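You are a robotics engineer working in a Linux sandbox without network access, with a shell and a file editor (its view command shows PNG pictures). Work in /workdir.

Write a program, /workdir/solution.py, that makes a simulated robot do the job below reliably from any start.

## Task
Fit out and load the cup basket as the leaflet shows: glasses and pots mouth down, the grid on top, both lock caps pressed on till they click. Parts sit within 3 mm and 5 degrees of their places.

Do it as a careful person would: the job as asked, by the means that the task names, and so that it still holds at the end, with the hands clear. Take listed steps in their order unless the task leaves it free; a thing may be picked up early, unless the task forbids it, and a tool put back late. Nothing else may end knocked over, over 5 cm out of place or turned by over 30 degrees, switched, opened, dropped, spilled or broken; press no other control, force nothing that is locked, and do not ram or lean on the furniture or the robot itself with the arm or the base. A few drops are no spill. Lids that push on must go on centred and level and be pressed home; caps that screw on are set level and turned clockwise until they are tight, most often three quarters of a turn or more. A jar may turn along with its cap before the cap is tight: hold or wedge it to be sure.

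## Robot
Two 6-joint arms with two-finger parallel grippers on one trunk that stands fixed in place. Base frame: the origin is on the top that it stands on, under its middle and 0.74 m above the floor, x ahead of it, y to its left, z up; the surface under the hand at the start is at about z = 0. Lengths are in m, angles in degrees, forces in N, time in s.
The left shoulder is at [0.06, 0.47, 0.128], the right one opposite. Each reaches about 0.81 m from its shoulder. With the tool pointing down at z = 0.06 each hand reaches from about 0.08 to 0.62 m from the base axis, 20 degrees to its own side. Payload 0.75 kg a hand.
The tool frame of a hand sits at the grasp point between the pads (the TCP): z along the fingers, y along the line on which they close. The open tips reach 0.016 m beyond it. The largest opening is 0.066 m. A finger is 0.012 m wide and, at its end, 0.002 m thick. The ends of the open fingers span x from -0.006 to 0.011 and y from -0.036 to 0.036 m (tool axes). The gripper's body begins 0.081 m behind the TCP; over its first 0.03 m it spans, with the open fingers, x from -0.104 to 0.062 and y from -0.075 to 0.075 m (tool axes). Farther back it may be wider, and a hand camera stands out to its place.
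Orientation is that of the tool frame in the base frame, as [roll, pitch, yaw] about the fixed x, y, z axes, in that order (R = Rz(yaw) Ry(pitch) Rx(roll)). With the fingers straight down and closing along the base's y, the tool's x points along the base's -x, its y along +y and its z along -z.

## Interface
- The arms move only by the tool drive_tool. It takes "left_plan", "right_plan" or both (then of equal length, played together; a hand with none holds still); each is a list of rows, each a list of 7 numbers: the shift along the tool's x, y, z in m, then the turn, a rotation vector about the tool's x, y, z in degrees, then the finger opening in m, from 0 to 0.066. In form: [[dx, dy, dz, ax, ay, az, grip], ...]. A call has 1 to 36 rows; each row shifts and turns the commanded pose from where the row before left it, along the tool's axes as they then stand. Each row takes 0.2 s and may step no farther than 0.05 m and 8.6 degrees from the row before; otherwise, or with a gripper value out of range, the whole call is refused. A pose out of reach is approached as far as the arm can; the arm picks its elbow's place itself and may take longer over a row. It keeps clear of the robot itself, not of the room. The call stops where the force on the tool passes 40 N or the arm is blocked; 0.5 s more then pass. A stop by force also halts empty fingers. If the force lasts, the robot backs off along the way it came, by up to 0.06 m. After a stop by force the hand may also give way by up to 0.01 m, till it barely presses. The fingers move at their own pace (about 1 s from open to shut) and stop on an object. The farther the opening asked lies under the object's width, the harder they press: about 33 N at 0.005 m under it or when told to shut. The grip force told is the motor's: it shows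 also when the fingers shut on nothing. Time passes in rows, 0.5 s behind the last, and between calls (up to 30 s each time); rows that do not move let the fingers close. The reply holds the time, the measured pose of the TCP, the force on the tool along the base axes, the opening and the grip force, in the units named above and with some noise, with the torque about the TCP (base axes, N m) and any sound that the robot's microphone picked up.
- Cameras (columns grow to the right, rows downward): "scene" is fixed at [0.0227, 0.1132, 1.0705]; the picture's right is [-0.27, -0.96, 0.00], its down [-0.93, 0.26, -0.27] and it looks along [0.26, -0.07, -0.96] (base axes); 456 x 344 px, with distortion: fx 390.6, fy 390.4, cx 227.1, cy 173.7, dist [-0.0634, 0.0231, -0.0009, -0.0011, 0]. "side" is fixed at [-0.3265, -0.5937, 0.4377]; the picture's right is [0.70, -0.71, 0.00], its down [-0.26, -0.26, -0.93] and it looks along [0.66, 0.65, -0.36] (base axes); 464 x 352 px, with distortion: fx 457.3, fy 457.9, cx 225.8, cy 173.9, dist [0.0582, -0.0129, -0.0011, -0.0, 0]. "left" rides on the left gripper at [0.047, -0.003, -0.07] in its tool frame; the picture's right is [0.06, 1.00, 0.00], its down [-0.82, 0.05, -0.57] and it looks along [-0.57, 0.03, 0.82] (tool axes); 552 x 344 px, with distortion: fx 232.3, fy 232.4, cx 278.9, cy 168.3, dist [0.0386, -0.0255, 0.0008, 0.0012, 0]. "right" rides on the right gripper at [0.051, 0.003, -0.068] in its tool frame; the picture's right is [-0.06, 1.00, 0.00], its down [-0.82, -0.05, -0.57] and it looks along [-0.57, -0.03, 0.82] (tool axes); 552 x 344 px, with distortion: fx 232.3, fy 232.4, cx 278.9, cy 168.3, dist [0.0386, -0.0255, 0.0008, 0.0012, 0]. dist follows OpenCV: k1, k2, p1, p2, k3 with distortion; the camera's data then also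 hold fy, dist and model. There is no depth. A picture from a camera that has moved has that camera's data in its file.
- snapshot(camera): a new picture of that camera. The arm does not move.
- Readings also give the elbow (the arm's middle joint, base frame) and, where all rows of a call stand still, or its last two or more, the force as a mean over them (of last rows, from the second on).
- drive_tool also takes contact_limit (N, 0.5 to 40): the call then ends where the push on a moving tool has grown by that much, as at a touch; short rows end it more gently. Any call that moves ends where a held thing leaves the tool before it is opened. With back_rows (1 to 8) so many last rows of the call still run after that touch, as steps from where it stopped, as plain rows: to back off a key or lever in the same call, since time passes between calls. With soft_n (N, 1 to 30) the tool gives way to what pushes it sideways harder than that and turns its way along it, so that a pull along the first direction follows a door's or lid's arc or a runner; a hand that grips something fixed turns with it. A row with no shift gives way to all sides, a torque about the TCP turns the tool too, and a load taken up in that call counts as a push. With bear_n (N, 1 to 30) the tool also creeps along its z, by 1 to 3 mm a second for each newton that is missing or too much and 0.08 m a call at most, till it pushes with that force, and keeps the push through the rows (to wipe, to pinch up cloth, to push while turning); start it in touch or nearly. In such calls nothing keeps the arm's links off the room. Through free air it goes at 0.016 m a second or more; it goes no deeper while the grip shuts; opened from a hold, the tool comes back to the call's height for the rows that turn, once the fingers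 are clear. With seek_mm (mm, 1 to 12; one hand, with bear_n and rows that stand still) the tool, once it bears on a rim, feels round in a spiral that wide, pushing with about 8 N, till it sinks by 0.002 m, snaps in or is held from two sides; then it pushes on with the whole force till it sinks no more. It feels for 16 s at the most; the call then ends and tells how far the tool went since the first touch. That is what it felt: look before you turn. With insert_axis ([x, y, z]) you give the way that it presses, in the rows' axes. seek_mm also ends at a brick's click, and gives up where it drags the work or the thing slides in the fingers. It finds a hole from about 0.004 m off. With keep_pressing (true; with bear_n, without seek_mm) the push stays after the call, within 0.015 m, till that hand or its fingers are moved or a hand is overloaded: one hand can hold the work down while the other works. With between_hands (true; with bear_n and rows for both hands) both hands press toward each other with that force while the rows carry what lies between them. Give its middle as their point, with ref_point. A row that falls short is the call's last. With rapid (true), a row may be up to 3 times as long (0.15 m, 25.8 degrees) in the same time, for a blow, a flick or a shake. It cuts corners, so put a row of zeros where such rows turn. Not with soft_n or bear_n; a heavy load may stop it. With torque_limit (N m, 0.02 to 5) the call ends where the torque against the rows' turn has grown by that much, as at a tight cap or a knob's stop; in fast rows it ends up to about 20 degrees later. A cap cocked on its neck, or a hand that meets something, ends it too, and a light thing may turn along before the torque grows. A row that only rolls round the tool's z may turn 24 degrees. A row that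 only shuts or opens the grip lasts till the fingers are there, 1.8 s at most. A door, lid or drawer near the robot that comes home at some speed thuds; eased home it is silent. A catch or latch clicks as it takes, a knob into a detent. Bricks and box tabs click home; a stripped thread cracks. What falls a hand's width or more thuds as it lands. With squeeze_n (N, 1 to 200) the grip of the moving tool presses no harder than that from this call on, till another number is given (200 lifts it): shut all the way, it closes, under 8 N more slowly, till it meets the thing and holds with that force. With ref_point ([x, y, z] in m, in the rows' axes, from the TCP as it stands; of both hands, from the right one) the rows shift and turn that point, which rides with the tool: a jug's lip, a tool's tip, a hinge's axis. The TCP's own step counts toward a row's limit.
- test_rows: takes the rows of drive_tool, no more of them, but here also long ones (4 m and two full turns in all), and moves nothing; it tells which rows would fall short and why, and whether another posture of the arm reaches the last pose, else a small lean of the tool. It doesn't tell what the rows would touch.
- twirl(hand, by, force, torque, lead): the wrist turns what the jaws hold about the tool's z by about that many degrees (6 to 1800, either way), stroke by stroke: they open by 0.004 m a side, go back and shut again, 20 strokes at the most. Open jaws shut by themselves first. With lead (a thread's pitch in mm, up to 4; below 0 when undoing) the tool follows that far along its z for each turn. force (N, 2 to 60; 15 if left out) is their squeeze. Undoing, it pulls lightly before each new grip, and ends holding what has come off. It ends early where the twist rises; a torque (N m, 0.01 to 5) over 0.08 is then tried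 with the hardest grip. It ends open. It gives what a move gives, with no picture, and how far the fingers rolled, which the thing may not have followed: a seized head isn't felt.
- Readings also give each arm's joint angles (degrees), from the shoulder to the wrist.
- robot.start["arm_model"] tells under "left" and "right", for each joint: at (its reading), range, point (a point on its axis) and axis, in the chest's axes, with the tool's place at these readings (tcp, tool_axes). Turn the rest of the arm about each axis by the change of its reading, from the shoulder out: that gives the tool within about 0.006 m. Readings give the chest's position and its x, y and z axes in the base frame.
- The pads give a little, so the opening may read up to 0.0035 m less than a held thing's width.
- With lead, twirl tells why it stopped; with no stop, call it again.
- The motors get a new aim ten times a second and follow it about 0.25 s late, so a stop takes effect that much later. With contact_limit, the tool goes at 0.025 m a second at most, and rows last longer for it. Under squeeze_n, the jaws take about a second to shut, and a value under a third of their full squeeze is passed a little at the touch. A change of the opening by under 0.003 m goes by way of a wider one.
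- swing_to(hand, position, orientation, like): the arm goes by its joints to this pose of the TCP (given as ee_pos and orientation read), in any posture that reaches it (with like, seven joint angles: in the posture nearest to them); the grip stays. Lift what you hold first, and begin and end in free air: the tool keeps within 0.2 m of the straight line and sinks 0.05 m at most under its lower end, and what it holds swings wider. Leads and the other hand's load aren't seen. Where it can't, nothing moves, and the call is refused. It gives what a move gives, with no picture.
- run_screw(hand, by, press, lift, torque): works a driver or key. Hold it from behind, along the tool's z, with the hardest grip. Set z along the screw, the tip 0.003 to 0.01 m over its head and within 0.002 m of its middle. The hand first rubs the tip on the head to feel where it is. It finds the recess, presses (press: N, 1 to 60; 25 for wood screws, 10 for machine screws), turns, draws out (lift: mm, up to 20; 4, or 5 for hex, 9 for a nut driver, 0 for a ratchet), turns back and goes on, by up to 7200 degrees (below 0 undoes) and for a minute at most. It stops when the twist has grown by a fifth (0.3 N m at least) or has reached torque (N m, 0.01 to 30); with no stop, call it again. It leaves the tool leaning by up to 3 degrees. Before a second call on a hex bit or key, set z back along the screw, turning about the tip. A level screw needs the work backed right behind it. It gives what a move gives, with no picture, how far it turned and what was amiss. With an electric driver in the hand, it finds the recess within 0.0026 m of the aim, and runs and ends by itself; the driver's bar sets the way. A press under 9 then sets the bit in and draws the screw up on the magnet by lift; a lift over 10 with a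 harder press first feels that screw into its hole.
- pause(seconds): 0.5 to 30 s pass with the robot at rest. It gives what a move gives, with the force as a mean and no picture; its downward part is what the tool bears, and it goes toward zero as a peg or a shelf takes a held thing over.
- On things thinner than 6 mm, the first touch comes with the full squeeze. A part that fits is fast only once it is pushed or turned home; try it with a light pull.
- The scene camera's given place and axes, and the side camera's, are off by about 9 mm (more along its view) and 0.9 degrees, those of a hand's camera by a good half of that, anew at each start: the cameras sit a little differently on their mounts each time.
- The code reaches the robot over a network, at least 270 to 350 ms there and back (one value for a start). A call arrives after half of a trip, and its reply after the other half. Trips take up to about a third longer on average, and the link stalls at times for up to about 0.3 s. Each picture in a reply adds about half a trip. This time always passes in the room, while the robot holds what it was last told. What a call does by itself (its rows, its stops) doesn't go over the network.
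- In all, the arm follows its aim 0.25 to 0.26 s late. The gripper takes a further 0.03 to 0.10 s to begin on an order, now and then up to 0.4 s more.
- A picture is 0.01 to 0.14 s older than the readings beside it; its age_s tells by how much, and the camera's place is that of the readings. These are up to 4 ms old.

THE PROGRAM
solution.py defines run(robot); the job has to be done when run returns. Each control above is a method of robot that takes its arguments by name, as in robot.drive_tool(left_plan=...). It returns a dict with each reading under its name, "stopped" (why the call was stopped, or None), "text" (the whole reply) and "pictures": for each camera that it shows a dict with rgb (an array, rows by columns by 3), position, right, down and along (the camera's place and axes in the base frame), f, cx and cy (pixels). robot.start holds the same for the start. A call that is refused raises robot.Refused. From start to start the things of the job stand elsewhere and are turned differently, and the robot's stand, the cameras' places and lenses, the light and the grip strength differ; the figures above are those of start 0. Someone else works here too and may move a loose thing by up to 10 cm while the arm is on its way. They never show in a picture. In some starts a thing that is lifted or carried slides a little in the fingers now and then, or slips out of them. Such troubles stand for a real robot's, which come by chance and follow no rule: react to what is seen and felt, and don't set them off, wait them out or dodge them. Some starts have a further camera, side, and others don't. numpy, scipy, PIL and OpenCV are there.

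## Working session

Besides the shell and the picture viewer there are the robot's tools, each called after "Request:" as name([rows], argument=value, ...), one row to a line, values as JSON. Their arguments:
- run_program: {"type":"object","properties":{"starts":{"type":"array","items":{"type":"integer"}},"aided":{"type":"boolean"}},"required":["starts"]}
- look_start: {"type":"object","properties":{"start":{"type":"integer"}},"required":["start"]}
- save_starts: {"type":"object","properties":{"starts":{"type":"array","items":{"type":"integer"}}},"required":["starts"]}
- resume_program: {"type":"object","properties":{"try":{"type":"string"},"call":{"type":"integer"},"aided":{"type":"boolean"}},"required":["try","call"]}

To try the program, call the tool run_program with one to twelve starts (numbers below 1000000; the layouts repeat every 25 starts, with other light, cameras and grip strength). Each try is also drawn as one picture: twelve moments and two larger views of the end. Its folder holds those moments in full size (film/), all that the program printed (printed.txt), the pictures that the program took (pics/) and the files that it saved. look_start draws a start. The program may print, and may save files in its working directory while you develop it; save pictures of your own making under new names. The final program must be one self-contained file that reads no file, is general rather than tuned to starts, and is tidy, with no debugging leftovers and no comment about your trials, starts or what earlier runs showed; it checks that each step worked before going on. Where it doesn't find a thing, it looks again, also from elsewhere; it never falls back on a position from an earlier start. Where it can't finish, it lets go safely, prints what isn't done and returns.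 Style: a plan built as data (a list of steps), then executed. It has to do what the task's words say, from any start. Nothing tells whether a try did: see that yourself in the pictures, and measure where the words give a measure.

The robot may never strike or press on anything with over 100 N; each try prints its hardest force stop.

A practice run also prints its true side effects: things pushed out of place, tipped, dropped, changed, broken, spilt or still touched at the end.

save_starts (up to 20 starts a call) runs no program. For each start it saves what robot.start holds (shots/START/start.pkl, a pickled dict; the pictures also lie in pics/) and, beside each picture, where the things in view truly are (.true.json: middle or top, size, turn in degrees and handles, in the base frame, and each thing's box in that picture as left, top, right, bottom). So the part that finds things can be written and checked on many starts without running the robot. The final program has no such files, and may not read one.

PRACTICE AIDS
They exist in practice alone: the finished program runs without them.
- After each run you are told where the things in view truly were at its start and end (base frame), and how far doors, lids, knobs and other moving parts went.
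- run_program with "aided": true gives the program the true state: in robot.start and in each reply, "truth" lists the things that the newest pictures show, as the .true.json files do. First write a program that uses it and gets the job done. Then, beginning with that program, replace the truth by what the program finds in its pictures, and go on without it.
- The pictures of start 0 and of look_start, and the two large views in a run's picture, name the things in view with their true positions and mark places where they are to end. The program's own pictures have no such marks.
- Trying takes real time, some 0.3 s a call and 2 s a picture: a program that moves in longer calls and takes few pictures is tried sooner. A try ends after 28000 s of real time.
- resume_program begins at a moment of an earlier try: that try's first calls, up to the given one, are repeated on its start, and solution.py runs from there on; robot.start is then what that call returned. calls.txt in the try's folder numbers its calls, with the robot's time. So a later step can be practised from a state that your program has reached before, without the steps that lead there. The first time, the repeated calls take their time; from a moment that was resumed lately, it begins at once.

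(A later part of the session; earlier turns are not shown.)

```bash
cd /workdir && wc -l src/*.py && cat src/g_job.py
```

```text
   99 src/a_geometry.py
  245 src/b_shapes.py
  355 src/c_vision.py
  210 src/d_arm.py
  138 src/e_planner.py
  409 src/f_bench.py
  514 src/g_job.py
 1970 total
# ---------------------------------------------------------------- the job

# A part and its place in the basket, whose x runs from post to post and whose y points to the back row.
Step = namedtuple('Step', 'shape x y z turn')

PLAN = (
    [Step(LONG_DIVIDER, 0, y, FLOOR, 0) for y in (32, -32)]
    + [Step(CROSS_DIVIDER, x, 0, FLOOR, 90) for x in (34, -34)]
    + [Step(CREAM_POT, x, 64, FLOOR, 0) for x in (-68, 0, 68)]
    + [Step(SAUCE_POT, x, 0, FLOOR, 0) for x in (-68, 0, 68)]
    + [Step(GLASS, x, -64, FLOOR, 0) for x in (-68, 0, 68)]
    + [Step(GRID, 0, 0, POST_TOP, 0)]
    + [Step(CAP, x, 0, POST_TOP + GRID_PLATE, 0) for x in (-PIN_X, PIN_X)])

ATTEMPTS = 16
SURVEYS = 3
# A divider goes in one end first: its slide along, its height over the rim and its tilt in degrees.
DIVIDER_WAY_IN = ((-2, 4, 0), (-2, 4, 3), (-2, 0, 3), (2, 0, 3), (2, -6, 0), (0, -9, 0))
PRESS_FORCE = 34.0
SLIDE_LIMIT = 42.0

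Move = namedtuple('Move', 'cost arm thing take leave')


def place_of(step):
    return shift(step.x, step.y, step.z) @ turn(Z, step.turn)


def sits_right(step, frame):
    """Whether a pose in the basket is the step's place. A grid or cap that is down on the pins is centred by them."""
    error = inv(place_of(step)) @ frame
    swivel = 0 if isinstance(step.shape, Round) else wrapped(bearing(error[:, 0]), 180)
    play = 2.1 if step.shape in CUPS else 2.9 if step.shape in DIVIDERS else 10
    return norm(error[:2, 3]) < play and abs(error[2, 3]) < 2.6 and tilt(error) < 4 and abs(swivel) < 2


class Job(Bench):
    """Takes the parts to their places."""

    def __init__(self, robot):
        super().__init__(robot)
        self.home = None
        self.doubted = None
        self.tried = []
        self.origin = None
        self.misfit = False

    # ------------------------------------------------------------ choosing moves

    def takes(self, things, room=3.0):
        """The moves, as yet without an end, with which a free hand can take one of the things."""
        moves = []
        for thing, arm in itertools.product(things, [arm for arm in self.arms if not arm.load]):
            cloud = cloud_of(self.standing(but=thing))
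            holds = [(cost, best_hold(arm, thing.shape, thing.frame, grip, cloud, taking=True, room=room))
                     for cost, grip in grips_of(thing)]
            moves += [Move(cost + take.cost + 15 * self.tries(take), arm, thing, take, None) for cost, take in holds if take]
        return moves

    def tries(self, hold):
        """How often the hand has been sent to this very hold."""
        return sum(norm(to_twist(inv(tool) @ hold.frame @ hold.tool) / (1, 1, 1, 15, 15, 15)) < 10 for tool in self.tried)

    def best_move(self, takes, goal):
        """The easiest of these takes that can end at the goal; None if there is none."""
        moves = []
        for move in takes:
            cloud = cloud_of(self.standing(but=move.thing))
            leave = best_hold(move.arm, move.thing.shape, goal, move.take.tool, cloud, taking=False)
            if leave:
                moves.append(move._replace(cost=move.cost + leave.cost, leave=leave))
        return min(moves, key=lambda move: move.cost, default=None)

    def hindrances(self, things):
        """The other round parts that crowd one of the things, the nearest first."""
        gaps = {other: clearance(things, cloud_of([other])) for other in self.loose
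                if isinstance(other.shape, Round) and other not in things}
        return sorted((other for other in gaps if gaps[other] < 30), key=gaps.get)

    def free_spots(self, shape):
        """Poses at which a part could stand free on the table, those between the arms first."""
        cloud = cloud_of(self.standing())
        spots = sorted(lattice(range(110, 480, 30), range(-330, 331, 30), (TABLE,)), key=lambda spot: norm(spot - 200 * X))
        return (shift(*spot) for spot in spots if clearance([Thing(shape, shift(*spot))], cloud) > 38)

    def relay_move(self, takes, goal):
        """A move that stands a part where the goal can be reached from. A fallen part is stood up first, by way of its side if need be."""
        shape, fallen = takes[0].thing.shape, [move for move in takes if not upright(move.thing.frame)]
        spots = list(self.free_spots(shape))
        options = [(spot, goal) for spot in spots]
        if fallen:
            options = [(spot @ stance, spot) for stances in ([shift()], shape.fallen[::3]) for spot in spots[::3] for stance in stances]
        for frame, onward in options:
            move = self.best_move(fallen or takes, frame)
            if move and self.best_move(self.takes([Thing(shape, frame)]), onward):
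                return move
        return None

    def leave_hold(self, arm, goal):
        """How the arm can leave its load at the goal as it holds it now; None if it can't."""
        return best_hold(arm, arm.load.shape, goal, inv(arm.load.frame), cloud_of(self.standing()), taking=False)

    def slide_to(self, offset):
        """A way to slide the basket to so many mm from where it first stood; None if there is none."""
        slide = shift(*self.home + offset - self.basket.frame[:2, 3])
        others = cloud_of(self.fixed + self.rack + self.loose + [self.leaflet])
        path = [Thing(BASKET, shift(*share * slide[:2, 3]) @ self.basket.frame) for share in (0.25, 0.5, 0.75, 1)]
        if clearance(path, others) < min(clearance([self.basket], others) - 1, 12):
            return None
        moves = [move._replace(leave=move.take._replace(frame=slide @ move.take.frame)) for move in self.takes([self.basket])
                 if move.arm.reaches(slide @ move.take.frame @ move.take.tool)]
        return min(moves, key=lambda move: move.cost, default=None)

    def slide_move(self, step, holders):
        """The slide that brings the step's place within reach of an (arm, grip) pair; None if there is none."""
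        others = cloud_of(self.fixed + self.rack + self.loose + [self.leaflet])
        carried = cloud_of([self.basket] + self.contents())
        holders = {(arm, grip.tobytes()): (arm, grip) for arm, grip in holders}.values()
        offsets = lattice(range(-150, 151, 10), range(-150, 151, 10))
        for offset in sorted(offsets[norm(offsets, axis=1) < (SLIDE_LIMIT if step.shape in CUPS else 150)], key=norm):
            slide = shift(*self.home + offset - self.basket.frame[:2, 3])
            goal, cloud = slide @ self.basket.frame @ place_of(step), np.vstack([others, carry(slide, carried)])
            if any(best_hold(arm, step.shape, goal, grip, cloud, taking=False, spare=15) for arm, grip in holders):
                move = self.slide_to(offset)
                if move:
                    return move
        return None

    def make_way(self, things):
        """A slide of the basket away from one of the things, which it hems in; None if there is none."""
        bearings = [bearing((self.basket.frame - thing.frame)[:, 3]) + degrees for degrees in (0, 30, -30, 60, -60)
                    for thing in things if 110 < apart(thing.frame, self.basket.frame) < 190 + thing.shape.radius]
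        offsets = [self.basket.frame[:2, 3] - self.home + 40 * turn(Z, degrees)[:2, 0] for degrees in bearings]
        return next(filter(None, map(self.slide_to, offsets)), None)

    # ------------------------------------------------------------ handling

    def watch(self, arm, shape, holds):
        """Set the other hand where it sees the basket and is out of the way of these holds."""
        hand, leave = hand_shape(round(WIDE)), holds[-1]
        reserved = [Thing(hand, tool) for hold in holds for tool in
                    (hold.frame @ hold.tool, shift(z=60) @ hold.frame @ hold.tool, shift(z=120) @ hold.frame @ hold.tool)]
        reserved += [Thing(hand, hold.frame @ hold.tool @ LOOK_BACK) for hold in holds[:-1]]
        reserved.append(Thing(shape, shift(z=SAFE_HEIGHT - leave.frame[2, 3]) @ leave.frame))
        heading = bearing(leave.frame[:, 1]) if shape in DIVIDERS else None
        watcher = self.other(arm)
        target = carry(self.basket.frame, (75 if shape is CAP else 45) * Z)
        tool = viewpoint(watcher, target, 290, 36 if shape is GRID else 46, self.standing() + reserved, heading)
        if norm(to_twist(inv(watcher.tool) @ tool) / (1, 1, 1, 5, 5, 5)) > 25:
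            if apart(arm.tool, self.basket.frame) < 300:
                self.rest(arm)
            self.go(watcher, tool)

    def grasp(self, move):
        """Close the fingers on a thing, looking at it on the way down; returns it as the hand holds it."""
        arm, shape, hold, looks = move.arm, move.thing.shape, move.take, []
        covers, slack = [thing for thing in self.standing(but=move.thing) if thing.shape is not RACK], resting_slack(hold.frame)
        self.tried.append(hold.frame @ hold.tool)
        if shape in DIVIDERS:
            self.aim_camera(arm, carry(hold.frame, 25 * Z), 230, 62, bearing(hold.frame[:, 1]))
            looks.append(arm.snap())
        self.go(arm, hold.frame @ hold.tool @ LOOK_BACK)
        looks.append(arm.snap())
        self.loose = [thing for thing in self.loose if thing is not move.thing]
        if isinstance(shape, Perforated):
            thing = track_mesh(looks[0], shape, hold.frame, covers)
        else:
            guesses = nudged(hold.frame, 24 if shape in DIVIDERS else 12, 12, 1.2)
            thing = fit(looks, shape, best_of(looks, shape, guesses, covers), slack, covers)
        if presence(looks, thing, covers) < 0.25:
            raise Trouble(f'the {shape.name} is not where it was')
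        above = shift(z=cloud_of([thing])[:, 2].max() - carry(thing.frame @ hold.tool, PAD)[2] + 14)
        arm.opening = hold.opening
        arm.settle(above @ thing.frame @ hold.tool, 3, pace=14)
        looks.append(arm.snap())
        frame = best_of(looks, shape, nudged(thing.frame, 4, 4, 1), covers)
        frame = fit(looks, shape, frame, slack, covers, spans=(8 if shape in DIVIDERS else 5, 4, 3, 2)).frame
        thing = fit(looks[-1:], shape, frame, slack / 10, covers, spans=(3, 2))
        if presence(looks[-1:], thing, covers) < 0.25:
            raise Trouble(f'the {shape.name} is not where it was')
        if shape is CAP and self.upset:
            self.confirm_stance(looks, thing, covers)
        arm.settle(above @ thing.frame @ hold.tool, 1.5)
        arm.settle(thing.frame @ hold.tool, 1.0)
        arm.grip(0)
        if not arm.holds(shape):
            raise Trouble(f'the fingers missed the {shape.name}')
        off_centre = carry(inv(arm.tool) @ thing.frame @ hold.tool, PAD) - PAD
        return Thing(shape, shift(*off_centre * (1, 0, 1)) @ inv(hold.tool))

    def confirm_stance(self, looks, thing, covers):
        """From afar a cap looks much the same whichever way it rests; close pictures tell."""
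        frames = itertools.islice(scan(looks, thing.shape, self.stances(thing.shape), thing.middle[:2], 0), 12)
        seen = max(filter(None, (identify(looks, thing.shape, frame, covers) for frame in [thing.frame, *frames])),
                   key=lambda option: option.quality, default=None)
        if seen is None:
            raise Trouble(f'the {thing.shape.name} is not made out')
        if seen.frame[:, 2] @ thing.frame[:, 2] < 0.95:
            self.loose, self.doubted = self.loose + [seen], None
            raise Trouble(f'the {thing.shape.name} rests otherwise than it seemed')

    def pick(self, move):
        self.doubted = self.origin = move.thing.frame
        self.misfit = False
        move.arm.load = self.grasp(move)
        move.arm.creep(shift(z=move.thing.shape.grip.entry + 4) @ move.arm.tool, pace=6)
        self.doubted = None
        self.clear_shoulder(move.arm)

    def clear_shoulder(self, arm):
        if fouls_shoulder(arm, arm.bulk(arm.tool)[1:], 4):
            slide = sidestep(arm, cloud_of(self.around(arm)))
            arm.creep(shift(z=20) @ arm.tool, shift(z=25) @ slide @ arm.tool, pace=8)

    def slide_basket(self, move):
        arm, slide = move.arm, move.leave.frame @ inv(move.take.frame)
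        self.rest(self.other(arm))
        self.grasp(move)
        arm.creep(slide @ arm.tool, pace=3)
        self.basket.frame = slide @ self.basket.frame
        self.let_go(arm)
        self.find_basket()

    def measure_load(self, arm, at_basket=True):
        """Find anew how the part sits in the fingers."""
        shape = arm.load.shape
        if not arm.holds(shape):
            raise Trouble(f'the {shape.name} has slipped')
        shots = self.look(arm, arm.bulk(arm.tool)[1:]) if at_basket else [arm.snap()]
        pivot, swing = carry(inv(arm.load.frame), PAD), 0 if shape is CAP else 180
        along = 7.5 if isinstance(shape, Round) else 15
        slides = lattice(around_zero(-along, along, 1.5), (0,), around_zero(-12, 6, 1.5))
        slack = (2, 0.3, 2, 8, 5 + swing / 5, 0.01 if isinstance(shape, Round) else 8)

        def found_near(swung):
            frames = np.concatenate([slid(twisted(arm.tool @ arm.load.frame, np.r_[0, 0, 0, angle * Y], pivot), slides)
                                     for angle in swung + around_zero(-swing, swing, 20)])
            if at_basket:
                return self.measure(shots, shape, frames, slack, pivot)
            return max((fit(shots, shape, frame, slack, spans=(4, 3, 2), pivot=pivot)
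                        for frame in (frames[0], best_of(shots, shape, frames))), key=lambda thing: thing.quality)

        found = found_near(0)
        if found.quality < 0.45:
            swung = max((found_near(share * swing) for share in (-3.5, -1.8, 1.8, 3.5)), key=lambda thing: thing.quality)
            found = swung if swung.quality > 0.6 else found
        if found.quality < 0.35:
            raise Trouble(f'the {shape.name} is not made out in the fingers')
        arm.load.frame = inv(arm.tool) @ found.frame

    def miss(self, arm, place):
        """Measure how far the load lies from a pose in the basket, as a twist."""
        self.measure_load(arm)
        return to_twist(inv(self.basket.frame @ place) @ arm.tool @ arm.load.frame)

    def put(self, arm, place):
        """Lower the load into its place in the basket."""
        shape, grip = arm.load.shape, arm.load.shape.grip

        def tool_at(height, along=0, degrees=0):
            return self.basket.frame @ place @ shift(along, 0, height) @ turn(Y, degrees) @ inv(arm.load.frame)

        def line_up(height):
            for _ in range(4):
                if apart(arm.drawn_in(tool_at(height)), tool_at(height)) > 0.5:
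                    raise Trouble(f'the place of the {shape.name} is out of reach')
                arm.settle(tool_at(height), 0.6, arm.load.frame[:3, 3])
                miss = self.miss(arm, place)
                if np.all(abs(miss[:2]) + (0, abs(miss[5]) * shape.radius / 1000) < grip.play) and abs(miss[4]) < 30:
                    return

        def goes_in():
            line_up(grip.entry + 4)
            way = DIVIDER_WAY_IN if shape in DIVIDERS else ((0, -8, 0),)
            arm.creep(*[tool_at(grip.entry + height, along, degrees) for along, height, degrees in way], pace=2)
            miss = self.miss(arm, place)
            return miss[2] + abs(miss[4]) * shape.radius / 1000 < grip.entry - 3

        def lands():
            line_up(4.5)
            arm.creep(tool_at(-1), pace=3)
            return apart(arm.tool @ arm.load.frame, self.basket.frame @ place) < 1.2

        if shape is GRID:
            self.go(arm, tool_at(grip.entry + 60))
            if self.far_look(arm, arm.bulk(arm.tool)[1:])[1] is None:
                raise Trouble('the basket is not made out')
            self.measure_load(arm)
        self.go(arm, tool_at(grip.entry + 24))
        self.measure_load(arm)
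        if shape in CUPS:
            arm.settle(tool_at(grip.entry + 4), 1.2, arm.load.frame[:3, 3])
            self.measure_load(arm)
            any(lands() for _ in range(4))
        elif not any(goes_in() for _ in range(3)):
            self.misfit = shape not in DIVIDERS
            raise Trouble(f'the {shape.name} does not go in')
        elif shape is CAP:
            self.press(arm, tool_at(2))
        else:
            arm.creep(tool_at(-1.5), pace=3)

    def press(self, arm, tool):
        """Push down from the pose, a little harder each time, till the cap has clicked; then ease off."""
        heard = ''
        for depth in range(0, 40, 2):
            clicked = 'snap' in heard or 'click' in heard
            heard += arm.follow([shift(z=-depth) @ tool])
            if clicked or arm.force[2] > PRESS_FORCE:
                break
        arm.creep(arm.tool)

    def set_down(self, arm, frame):
        """Stand the load on the table."""
        shape = arm.load.shape
        self.rest(self.other(arm))
        self.go(arm, shift(z=50) @ frame @ inv(arm.load.frame))
        with contextlib.suppress(Trouble):
            self.measure_load(arm, at_basket=False)
            arm.settle(shift(z=16) @ frame @ inv(arm.load.frame), 1)
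        arm.creep(shift(z=-4) @ frame @ inv(arm.load.frame), pace=2)
        self.let_go(arm)
        self.loose.append(Thing(shape, frame))

    def let_go(self, arm):
        arm.load = None
        arm.grip(min(arm.width + RELEASE + 1, WIDE))
        arm.creep(shift(z=45) @ arm.tool, pace=7)
        arm.grip(WIDE)

    def check(self, arm, steps):
        """Measure parts in their places. One that does not sit right counts as loose, one that is not there as lost."""
        shots = self.look(arm, [Thing(step.shape, self.basket.frame @ place_of(step)) for step in steps])
        faults = []
        for step in steps:
            self.fitted.pop(step, None)
            guesses = nudged(self.basket.frame @ place_of(step), 7.5, 7.5, 1.5)
            part = self.measure(shots, step.shape, guesses, (2, 2, 2, 20, 20, 20))
            if presence(shots, part, [self.basket] + self.contents()) < 0.5:
                faults.append(f'a {step.shape.name} is not made out in its place')
            elif not sits_right(step, inv(self.basket.frame) @ part.frame):
                self.loose.append(part)
                faults.append(f'a {step.shape.name} does not sit right')
            else:
                self.fitted[step] = Thing(step.shape, inv(self.basket.frame) @ part.frame)
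                if step.shape is GRID:
                    self.basket = Thing(COVERED_BASKET, part.frame @ inv(place_of(step)))
        if faults:
            raise Trouble(', '.join(faults))

    def audit(self, steps):
        """Look into the basket from both sides and check these steps."""
        for arm in sorted(self.arms, key=lambda arm: apart(arm.tool, self.basket.frame)):
            self.aim_camera(arm, carry(self.basket.frame, 45 * Z), 270, 54)
        self.check(self.arms[0], steps)

    # ------------------------------------------------------------ steps

    def fetch(self, step):
        """Pick up a part for the step, or bring it or the basket within reach first."""
        things = [thing for thing in self.loose if thing.shape is step.shape]
        things = [thing for thing in things if apart(thing.frame, self.basket.frame) < 120] or things
        if not things:
            raise Trouble(f'no {step.shape.name} is found')
        goal, takes = self.basket.frame @ place_of(step), self.takes(things)
        ready = [move for move in takes if upright(move.thing.frame)]
        move = self.best_move(ready, goal)
        if move:
            self.watch(move.arm, step.shape, [move.take, move.leave])
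            if step.shape is GRID:
                self.look_from(move.arm, shift(z=GRID.grip.entry + 24) @ move.leave.frame @ move.leave.tool)
            self.pick(move)
            self.deliver(move.arm, step, move.leave)
            return
        move = ready and step.shape is not CAP and self.slide_move(step, [(move.arm, move.take.tool) for move in ready])
        takes = takes or self.takes(self.hindrances(things)[:1])
        move = move if takes else self.make_way(things)
        if move:
            self.slide_basket(move)
            return
        takes = takes or self.takes([thing for thing in things if thing.shape in CUPS], room=-3)
        move = takes and isinstance(takes[0].thing.shape, Round) and self.relay_move(takes, goal)
        if not move:
            raise Trouble(f'the {step.shape.name} or its place is out of reach')
        self.rest(self.other(move.arm))
        self.pick(move)
        self.set_down(move.arm, move.leave.frame)

    def deliver(self, arm, step, hold):
        self.put(arm, inv(self.basket.frame) @ hold.frame)
        self.let_go(arm)
        self.check(arm, [step])

    def advance(self, step):
        """Do what comes next for the step, from the state that things are in."""
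        self.basket.frame = levelled(self.basket.frame, TABLE)
        arm = next((arm for arm in self.arms if arm.load), None)
        if arm is None:
            strayed = step.shape in CUPS and norm(self.basket.frame[:2, 3] - self.home) > SLIDE_LIMIT + 4
            move = strayed and self.slide_to(np.zeros(2))
            if move:
                self.slide_basket(move)
            if step.shape is GRID:
                self.audit([done for done in self.fitted if done.shape in CUPS])
            self.fetch(step)
            return
        suits = arm.load.shape is step.shape and not self.misfit
        hold = suits and self.leave_hold(arm, self.basket.frame @ place_of(step))
        if hold:
            self.watch(arm, step.shape, [hold])
            self.deliver(arm, step, hold)
            return
        move = suits and step.shape is not CAP and self.slide_move(step, [(arm, inv(arm.load.frame))])
        if move:
            self.slide_basket(move)
        else:
            self.put_aside(arm)

    def put_aside(self, arm):
        """Put the load back where it came from, or else wherever it can stand or lie."""
        shape, cloud = arm.load.shape, cloud_of([thing for thing in self.standing() if thing.shape is not RACK])
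        vacant = apart(self.origin, self.basket.frame) > 140 and clearance([Thing(shape, self.origin)], cloud) > 3
        spots = list(self.free_spots(shape))
        frames = [self.origin] * bool(vacant) + spots + [spot @ stance for spot in spots for stance in shape.fallen[::3]]
        holds = (self.leave_hold(arm, frame) for frame in frames if not fouls_shoulder(arm, [Thing(shape, frame)]))
        hold = next(filter(None, holds), None)
        if hold is None:
            raise Trouble(f'there is no room for the {shape.name}')
        self.set_down(arm, hold.frame)

    def back_off(self, arm):
        """Let go of what is not held properly, and rise into free air."""
        if arm.load and not arm.holds(arm.load.shape):
            arm.load, self.doubted, self.last_fall = None, arm.tool, arm.tool
        if arm.load is None and arm.opening == 0:
            arm.grip(min(arm.width + RELEASE + 1, WIDE))
        self.clear_shoulder(arm)
        rise = SAFE_HEIGHT - lowest(arm.bulk(arm.tool))
        if rise > 10:
            arm.creep(shift(z=rise) @ arm.tool, pace=6)
        if arm.load is None and arm.opening < WIDE:
            arm.grip(WIDE)

    def uncover(self):
        """Take off a grid that lies askew on the basket."""
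        takes = self.takes([thing for thing in self.loose if thing.shape is GRID and apart(thing.frame, self.basket.frame) < 120])
        if takes:
            move = min(takes, key=lambda move: move.cost)
            self.rest(self.other(move.arm))
            self.pick(move)
            self.misfit = True

    def recover(self, step):
        """Get clear after trouble and see where things stand now."""
        for arm in self.arms:
            self.back_off(arm)
        self.uncover()
        self.find_basket()
        doubts = [] if self.doubted is None else [self.doubted]
        self.loose = [thing for thing in self.loose if all(apart(thing.frame, doubt) > 130 for doubt in doubts)]
        if self.upset:
            self.rummage()
        for doubt in doubts if self.missing() else ():
            self.inspect(doubt[:2, 3], self.missing())
        self.doubted = None
        if step.shape in self.missing() and not any(arm.load for arm in self.arms):
            with contextlib.suppress(Trouble):
                self.audit([step])
        if self.missing() and self.vain_surveys < SURVEYS:
            self.survey()

    def execute(self, plan):
        """Always work on the first step that is not done, till all are done or one has used up its attempts."""
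        attempts, troubled = dict.fromkeys(plan, ATTEMPTS), False
        while True:
            step = next((step for step in plan if step not in self.fitted), None)
            if step is None or not attempts[step]:
                return
            attempts[step] -= 1
            try:
                if self.home is None:
                    self.calibrate()
                    self.home = self.basket.frame[:2, 3]
                    self.survey()
                elif troubled:
                    self.recover(step)
                else:
                    self.advance(step)
                troubled = False
            except Trouble as trouble:
                print(f'Trouble: {trouble}.')
                troubled = True

    def withdraw(self):
        """Set down what is still held, and take the hands clear."""
        for arm in self.arms * 3:
            try:
                self.back_off(arm)
                if arm.load:
                    self.put_aside(arm)
                self.rest(arm)
            except Trouble as trouble:
                print(f'Trouble: {trouble}.')


def run(robot):
    job = Job(robot)
    try:
        job.execute(PLAN)
    finally:
        job.withdraw()
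    for step in PLAN:
        if step not in job.fitted:
            print(f'Not done: the {step.shape.name} at x = {step.x:.0f}, y = {step.y:.0f} mm in the basket.')
```

```bash
cd /workdir && cat src/f_bench.py
```

```text
# ---------------------------------------------------------------- the work place

# Heading, dip and distance of the views of the basket on which an arm calibrates itself.
CALIBRATION_VIEWS = ((55, 54, 320), (20, 38, 280), (25, 62, 260), (55, 70, 240), (88, 62, 280), (88, 38, 300),
                     (50, 38, 250), (55, 46, 340))
# Dip of the views into the basket, and how far aside of the line from the shoulder.
BASKET_VIEWS = ((62, 0), (46, -25), (60, 40))
SURVEY_SPOTS = [(x, y) for x in (430, 300, 170, 560, 60) for y in (-340, -150, 0, 150, 340)]
POT_TOP = np.vstack([ring(radius, 56.5, 24)[:, :3] for radius in (3, 6, 9, 12, 14.5)])
POT_SIDE = np.vstack([ring(23.5 - 0.09 * z, z, 24)[np.r_[-4:5], :3] for z in (10, 20, 30, 40, 48)])


def resting_slack(frame):
    """How far the pose of a part that rests on the table may be off."""
    return np.array((3, 3, 2, 7, 7, 20) if abs(frame[2, 2]) > 0.5 else (2, 3, 3, 80, 7, 0.01))


def same_pose(first, second, millimetres):
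    return apart(first, second) < millimetres and abs(bearing((inv(first) @ second)[:, 0])) < millimetres / 2


def overlaps(thing, others):
    if isinstance(thing.shape, Round):
        return clearance(others, thing.middle[None]) < 0.4 * thing.shape.radius
    return clearance(others, cloud_of([thing])) < 9


def whiteness(shot, frame):
    """Over 0 for a cream pot, which is evenly bright and warm in tone; under 0 for a steel one; nan for neither."""
    side = carry(turn(Z, bearing(carry(inv(frame), shot.eye))), POT_SIDE)
    patches = [shot.project(carry(frame, points)) for points in (POT_TOP if upright(frame) else side, side)]
    if min(shot.shows(pixels).mean() for pixels in patches) < 0.5:
        return np.nan
    top, side = (sample(shot.rgb, pixels[shot.shows(pixels)]) + 1 for pixels in patches)
    colour = np.median(top, axis=0) / np.median(top, axis=0).mean()
    if np.ptp(colour) > 0.2:
        return np.nan
    white = np.percentile(shot.channel('grey')[shot.blocked == 0], 99)
    dim, bright, shade = np.log(np.r_[np.percentile(top.mean(1), (25, 75)), np.percentile(side.mean(1), 25)] / white)
    return 3.6 + 9.4 * dim + 4.8 * shade - 1.84 * np.log(bright - dim + 0.02) + 53.5 * (colour[0] - colour[2])


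def bore_agrees(shot, frame):
    """Whether a cap's bore shows as a dark spot, or does not, as that pose would have it."""
    eye = carry(inv(frame), shot.eye)
    scale = shot.picture['f'] / norm(eye)
    spots = shot.project(Thing(CAP, frame).middle) + scale * lattice(range(-8, 9), range(-8, 9))[:, None]
    inner, outer = (sample(shot.channel(CAP.colour), spots + scale * ring(radius, 0, 12)[:, :2]) for radius in (1.5, 6.5))
    if np.any(inner.mean(1) < 0.87 * outer.min(1) - 2):
        return eye[2] < -0.3 * norm(eye)
    return eye[2] > -0.8 * norm(eye) or not shot.shows(spots).all()


def identify(shots, shape, frame, covers, strictness=1.0):
    """The part that the pictures show at about that pose; None if they show none. Either pot stands for both."""
    if shape in POTS:
        scores = [whiteness(shot, frame) for shot in shots]
        if np.isnan(scores).all():
            return None
        shape = CREAM_POT if np.nansum(scores) > 0 else SAUCE_POT
    if shape is CAP and not all(bore_agrees(shot, frame) for shot in shots):
        return None
    if isinstance(shape, Round):
        thing = fit(shots, shape, frame, resting_slack(frame), covers)
        thing.quality *= presence(shots, thing, covers) * (thing.support / 80 / len(shots)) ** 0.25
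        return thing if thing.quality > strictness * (0.28 if upright(frame) else 0.36) else None
    thing = fit(shots, shape, best_of(shots, shape, nudged(frame, 12, 6, 1.2)), resting_slack(frame), covers)
    return thing if thing.quality > 0.65 else None


class Bench:
    """What is known of the work place, and how the arms get about in it and look at it."""

    def __init__(self, robot):
        self.robot = robot
        self.arms = []
        self.arms += [Arm(robot, name, self.arms) for name in ('left', 'right')]
        self.fixed = [Thing(MAST, shift())] + [Thing(ARM_BASE, shift(*arm.shoulder[:2])) for arm in self.arms]
        self.basket = self.leaflet = None
        self.scene_error = shift()
        self.rack = []
        self.loose = []
        self.fitted = {}
        self.last_fall = None
        self.album = []
        self.vain_surveys = 0

    @property
    def upset(self):
        """Whether parts may have fallen over."""
        return self.last_fall is not None or self.vain_surveys > 0

    def other(self, arm):
        return self.arms[arm is self.arms[0]]

    def contents(self, frame=None):
        """The parts in the basket, if it stood at that pose. A fitted grid belongs to the basket's own shape."""
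        frame = self.basket.frame if frame is None else frame
        return [Thing(part.shape, frame @ part.frame) for part in self.fitted.values() if part.shape is not GRID]

    def standing(self, but=None):
        things = self.fixed + self.rack + self.loose + ([self.leaflet, self.basket] + self.contents() if self.basket else [])
        return [thing for thing in things if thing is not but]

    def around(self, arm):
        """Everything but the arm's own hand and load."""
        other = self.other(arm)
        return self.standing() + other.bulk(other.tool)

    def go(self, arm, tool):
        if not arm.aim_known:
            arm.resync()
        tools = route(arm, tool, cloud_of(self.around(arm)))
        arm.trim *= 0.85 ** len(tools)
        arm.follow(tools)

    def rest(self, arm):
        tool = pose(DOWN, arm.shoulder + (270 if arm.load else 220, -40 * arm.side, 100))
        if apart(tool, arm.tool) > 30:
            self.go(arm, tool)

    def aim_camera(self, arm, target, distance, dip, heading=None):
        self.go(arm, viewpoint(arm, np.array(target, float), distance, dip, self.around(arm), heading))

    def overview(self):
        for arm in self.arms:
            self.rest(arm)
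        shot = Shot(self.robot.snapshot(camera='scene')['pictures']['scene'])
        shot.frame = self.scene_error @ shot.frame
        return shot

    # ------------------------------------------------------------ the basket

    def basket_guesses(self, shot, covers, tips):
        """The basket's known pose, then the results of a search with the camera tipped by these mrad."""
        shape, told, known, options = self.basket.shape, shot.frame, levelled(self.basket.frame, TABLE), []
        yield known
        for about_x, about_y in lattice(tips, tips):
            shot.frame = pose(spin((about_x / 1000, about_y / 1000, 0)) @ told[:3, :3], told[:3, 3])
            score, frame = sweep(shot, shape, known, 140, range(-40, 41, 2))[0]
            options.append((score, told @ inv(shot.frame) @ frame))
        shot.frame = told
        slack = np.r_[6, 6, 3, 8, 8, 20] + max(tips) * np.r_[0.1, 0.1, 0.1, 0.5, 0.5, 0.2]
        for _, frame in sorted(options, key=lambda option: -option[0])[:4]:
            yield fit([shot], shape.rim, frame, slack, covers, spans=(6, 4, 3, 2)).frame

    def sight_basket(self, shot, covers=(), tips=(0, -20, 20)):
        """The basket's pose in a picture that shows much of it, or None."""
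        shape, best = self.basket.shape, (0, None)
        for guess in self.basket_guesses(shot, covers, tips):
            things = [*covers, *self.contents(guess)]
            basket = track_mesh(shot, shape, guess, things)
            rim = fit([shot], shape.rim, basket.frame, [0.01] * 6, things, spans=(1.5,))
            if min(rim.quality, basket.quality) > 0.55:
                best = max(best, (rim.quality * basket.support, basket.frame), key=lambda option: option[0])
            if min(rim.quality, basket.quality + 0.1) > 0.78:
                break
        return best[1]

    def basket_views(self):
        """Pictures from the empty hands, from one place after another, each with the basket's pose in it."""
        target = carry(self.basket.frame, 40 * Z)
        for (dip, aside), arm in itertools.product(BASKET_VIEWS, [arm for arm in self.arms if arm.load is None]):
            self.rest(self.other(arm))
            self.aim_camera(arm, target, 330, dip, bearing(target - arm.shoulder) + aside * arm.side if aside else None)
            shot = arm.snap()
            frame = self.sight_basket(shot, self.loose)
            if frame is not None:
                yield shot, frame

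    def find_basket(self):
        for _, frame in self.basket_views():
            self.basket.frame = levelled(frame, TABLE)
            return
        raise Trouble('the basket is not found')

    def far_look(self, arm, parts):
        """A picture from the other hand, and the basket's pose in it or None."""
        far = self.other(arm).snap()
        far.covers = self.loose + arm.bulk(arm.tool)[:1]
        seen = self.sight_basket(far, parts)
        if seen is not None and not same_pose(seen, self.basket.frame, 10):
            raise Trouble('the basket has been moved')
        return far, seen

    def look(self, arm, parts):
        """Pictures of the basket from this hand and, if it makes the basket out, from the other.

        From close by, one mesh looks like the next, so it is the other hand that tells where the basket is.
        """
        near = arm.snap()
        near.covers = self.loose
        if any(part.shape is GRID for part in parts):
            return [near]
        far, seen = self.far_look(arm, parts)
        guesses = nudged(self.basket.frame if seen is None else seen, 4, 4, 1)
        self.basket.frame = best_of([near], self.basket.shape, guesses, [*parts, *self.contents()], lead=3)
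        if seen is None:
            return [near]
        far.frame = self.basket.frame @ inv(seen) @ far.frame
        return [near, far]

    def look_from(self, arm, tool):
        """The grid hides the basket from the hand that brings it, so that hand measures it first, from the same pose."""
        self.go(arm, tool)
        shots = self.look(arm, [])[:1]
        basket = fit(shots, BASKET, self.basket.frame, (1.5, 1.5, 1.5, 5, 5, 5), self.contents(), spans=(5, 4, 3, 2, 1.5))
        if basket.quality < 0.6:
            raise Trouble('the basket is not made out')
        self.basket.frame = basket.frame

    def measure(self, shots, shape, guesses, slack, pivot=(0, 0, 0)):
        """Measure a part, and the basket with it, in the pictures of a look; the likeliest guess comes first."""
        near, basket, covers = shots[0], self.basket.frame, [self.basket] + self.contents()

        def basket_at(values):
            return twisted(basket, values[:6])

        def refined(frame):
            def part_at(values):
                return twisted(frame, values[6:], pivot)

            sightings = [(near, self.basket.shape, basket_at, covers[1:] + [Thing(shape, frame)]), (near, shape, part_at, covers)]
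            sightings += [(far, shape.rim, lambda values: basket @ inv(basket_at(values)) @ part_at(values), covers)
                          for far in shots[1:]]
            values, found, visible = adjust(sightings, np.r_[1.5, 1.5, 1.5, 5, 5, 5, slack], (5, 4, 3, 2, 1.5))
            if len(shots) == 1 and found[0] < 0.5 * visible[0] - 10:
                raise Trouble('the basket is not made out')
            return Thing(shape, part_at(values), found[1:].sum() / max(visible[1:].sum(), 20)), basket_at(values)

        likely, searched = refined(guesses[0]), refined(best_of(shots, shape, guesses, covers))
        part, self.basket.frame = searched if searched[0].quality > likely[0].quality + 0.06 else likely
        for far in shots[1:]:
            far.frame = self.basket.frame @ inv(basket) @ far.frame
        return part

    # ------------------------------------------------------------ calibration

    def calibrate(self):
        """Find the basket and the leaflet, and by them how the hands and their cameras truly sit."""
        scene = self.overview()
        for arm in self.arms:
            arm.fit_mount([self.robot.start['pictures'][arm.name], arm.snap().picture])
        leaflet = sweep(scene, LEAFLET, shift(510, 0, 0) @ turn(Y, LEAFLET_LEAN), 180)[0][1]
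        frame = sweep(scene, BASKET, shift(340, 0, TABLE), 220, range(0, 180, 2))[0][1]
        self.leaflet = Thing(LEAFLET, leaflet)
        self.basket = Thing(BASKET, swivelled(frame, 180 * (frame[:2, 1].sum() < 0)))
        shots = []
        for arm in self.arms:
            shots += self.calibrate_arm(arm)
        self.align_arms()
        for arm, joints, shot in shots:
            shot.frame = arm.forward(joints + arm.offsets) @ arm.mount
        shots = [shot for _, _, shot in shots]
        slides = [shift(x, y) @ leaflet for x, y in np.vstack([(0, 0), lattice(range(-60, 61, 3), range(-60, 61, 3))])]
        self.leaflet.frame = best_of(shots, LEAFLET, slides, [self.basket])
        self.scene_error = self.leaflet.frame @ inv(leaflet) @ self.scene_error

    def calibrate_arm(self, arm):
        views, shots = [], []
        for heading, dip, distance in CALIBRATION_VIEWS * 3:
            self.aim_camera(arm, carry(self.basket.frame, 20 * Z), distance, dip, -arm.side * heading)
            shot = arm.snap()
            frame = self.sight_basket(shot, tips=(0, -20, 20) if views else (0, -45, 45, -90, 90))
            if frame is None:
                continue
            shots.append((arm, arm.joints, shot))
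            views.append((arm.joints, inv(arm.tool) @ frame))
            while True:
                self.basket.frame, misfit = arm.fit_offsets(views, levelled(frame, TABLE))
                if misfit < 1.5 or len(views) == 1:
                    break
                del views[0]
            if len(views) == len(CALIBRATION_VIEWS):
                return shots
        raise Trouble(f'the {arm.name} arm could not be calibrated')

    def align_arms(self):
        """Make the hands agree on where the basket is; mostly it is the waist joints that read off."""
        frames = [self.sight_basket(arm.snap()) for arm in self.arms]
        if any(frame is None for frame in frames):
            raise Trouble('the basket is not made out')
        effects = [np.r_[np.cross(Z, frame[:3, 3] - arm.shoulder)[:2], 1000] for arm, frame in zip(self.arms, frames)]
        slopes = np.c_[effects[0], -effects[1]]
        difference = np.r_[(frames[1] - frames[0])[:2, 3], to_twist(inv(frames[0]) @ frames[1])[5]]
        angles = np.linalg.lstsq(slopes, difference, rcond=None)[0]
        rest = (difference - slopes @ angles) * (1, 1, 0)
        if norm(rest) > 25:
            raise Trouble('the hands disagree on the basket')
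        for arm, angle in zip(self.arms, angles):
            arm.offsets[0] += angle
            arm.displace(arm.side * rest / 2)
        self.basket.frame = shift(*effects[0][:2] * angles[0] + rest[:2] / 2) @ swivelled(frames[0], np.degrees(angles[0]))

    # ------------------------------------------------------------ loose parts

    def missing(self):
        known = self.loose + list(self.fitted.values()) + [arm.load for arm in self.arms if arm.load]
        return [shape for shape, count in STOCK.items() if sum(thing.shape is shape for thing in known) < count]

    def in_the_open(self, shot, shape, frame):
        """Whether a part could be there, and the picture would show nearly all of it."""
        place = abs((inv(self.basket.frame) @ frame)[:3, 3])
        on_grid = np.all(place[:2] < (124, 90)) and not overlaps(Thing(shape, frame), self.contents())
        if not (on_grid if place[2] > POST_TOP else np.any(place[:2] > (104, 98))):
            return False
        points = carry(frame, shape.outline[::3, :3] if upright(frame) else shape.cloud)
        screens = self.fixed + [self.leaflet] + ([] if upright(frame) else [self.basket] + self.contents())
        shown = shot.shows(shot.project(points)) & ~hidden(shot.eye, points, screens)
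        grids = [thing for thing in self.loose if thing.shape is GRID and shape is LONG_DIVIDER]
        at_hand = abs(frame[1, 3]) < 400 if self.last_fall is None else apart(frame, self.last_fall) < 330
        at_hand |= upright(frame) and abs(frame[1, 3]) < 520
        return shown.mean() > (0.6 if shape is GRID else 0.85) and at_hand and clearance(grids, carry(frame, [(0, 0, 0)])) > 10

    def stances(self, shape):
        """The poses in which a round part is looked for."""
        lost = self.upset and any(kind in self.missing() for kind in (POTS if shape in POTS else [shape]))
        levels = (0, POST_TOP + GRID_PLATE) if lost and self.basket.shape is COVERED_BASKET else (0,)
        return [shift(z=level) @ stance for level in levels for stance in [shift()] + shape.fallen * lost]

    def hints(self, shots, shape, spot, span, strictness=1.0):
        """The poses around a spot at which the pictures hint at a part, best first."""
        if isinstance(shape, Round):
            frames = scan(shots, shape, self.stances(shape), spot, span, strictness)
        else:
            guess = shift(*spot, RACK_TOP if shape in DIVIDERS else TABLE)
            frames = [frame for score, frame in sweep(shots[0], shape, guess, span, range(0, 180, 2), 4 * STOCK[shape]) if score > 0.2]
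        return (frame for frame in frames if any(self.in_the_open(shot, shape, frame) for shot in shots))

    def detect(self, shots, spot, shapes, span=200, strictness=1.0):
        """Enter the parts of these shapes that are around the spot."""
        options, found = [], []
        for shape in dict.fromkeys(SAUCE_POT if shape in POTS else shape for shape in shapes):
            views = shots if isinstance(shape, Round) else shots[:1]
            options += [identify(views, shape, frame, [self.basket] + self.contents(), strictness)
                        for frame in itertools.islice(self.hints(views, shape, spot, span, strictness), span * 3 // 10)]
        for thing in sorted(filter(None, options), key=lambda thing: -thing.quality):
            if not overlaps(thing, found):
                found.append(thing)
        standing = [thing for thing in found if upright(thing.frame)]
        known, self.loose = standing + [thing for thing in self.loose if not overlaps(thing, standing)], []
        for thing in sorted(known, key=lambda thing: -thing.quality) + [thing for thing in found if not overlaps(thing, known)]:
            if thing.shape in self.missing():
                self.loose.append(thing)
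        slots = [Thing(RACK, thing.frame) for thing in found if thing.shape in DIVIDERS]
        self.rack = slots + [old for old in self.rack if all(apart(old.frame, slot.frame) > 15 for slot in slots)]

    def inspect(self, spot, shapes):
        """Look down on a spot of the table with the nearer hand, and also from aside if parts may have fallen."""
        arm, shots = self.arms[int(spot[1] < 0)], []
        if arm.load:
            arm = self.other(arm)
        if norm(self.other(arm).tool[:2, 3] - spot) < 330:
            self.rest(self.other(arm))
        aside = bearing(spot - arm.shoulder[:2]) + 35 * arm.side
        for dip, heading in ((80, None), (56, aside))[:1 + self.upset]:
            with contextlib.suppress(Trouble):
                self.aim_camera(arm, (*spot, 30), 330, dip, heading)
                shots.append(arm.snap())
        if shots:
            self.album += shots
            self.detect(shots, spot, shapes)

    def pool(self):
        """A steel pot may mirror its surroundings so well that only many pictures together show it."""
        for spot in SURVEY_SPOTS:
            around = (*spot, 30) + lattice((-50, 0, 50), (-50, 0, 50), (0,))
            shots = sorted((shot for shot in self.album if shot.shows(shot.project(around)).mean() > 0.7),
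                           key=lambda shot: norm(shot.eye[:2] - spot))
            if len(shots) > 3:
                self.detect(shots[:7], spot, POTS, span=90, strictness=0.42)

    def rummage(self):
        """Look for the missing cups in the basket, however they may have fallen into it."""
        shapes, shots = [shape for shape in CUPS if shape in self.missing()], []
        for shot, frame in self.basket_views() if shapes else ():
            shot.frame = self.basket.frame @ inv(frame) @ shot.frame
            shots.append(shot)
        for shape in shapes if len(shots) > 2 else ():
            things = [self.basket] + self.contents() + self.loose
            fits = [thing for thing in tumbled_fits(shots, shape, things)
                    if thing.quality > 0.22 and thing.middle[2] > 24 and clearance(things, thing.middle[None]) > 8]
            self.loose += sorted(fits, key=lambda thing: thing.quality)[-1:]

    def survey(self):
        """Look for the parts that are not accounted for: first where the overview hints at one, then all over."""
        scene, self.album = self.overview(), []
        rounds = [shape for shape in STOCK if isinstance(shape, Round)]
        for shape in sorted(self.missing(), key=lambda shape: shape is LONG_DIVIDER):
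            tried = []
            for frame in self.hints([scene], shape, (330, 0), 480):
                if shape not in self.missing() or len(tried) == 3 * STOCK[shape]:
                    break
                hint = Thing(shape, frame)
                if all(norm((hint.middle - thing.middle)[:2]) > 25 for thing in self.loose + tried):
                    tried.append(hint)
                    self.inspect(hint.middle[:2], (DIVIDERS if shape in DIVIDERS else (shape,) * (shape is GRID)) + tuple(rounds))
        for thing in [thing for thing in self.loose if thing.shape in DIVIDERS]:
            if set(DIVIDERS) & set(self.missing()):
                self.inspect(thing.frame[:2, 3], DIVIDERS)
        near_fall = [] if self.last_fall is None else list(self.last_fall[:2, 3] + ring(150, 0, 5)[:, :2])
        for spot in near_fall + SURVEY_SPOTS:
            if self.missing():
                self.inspect(spot, self.missing())
        if SAUCE_POT in self.missing():
            self.pool()
        self.vain_surveys += bool(self.missing())
```

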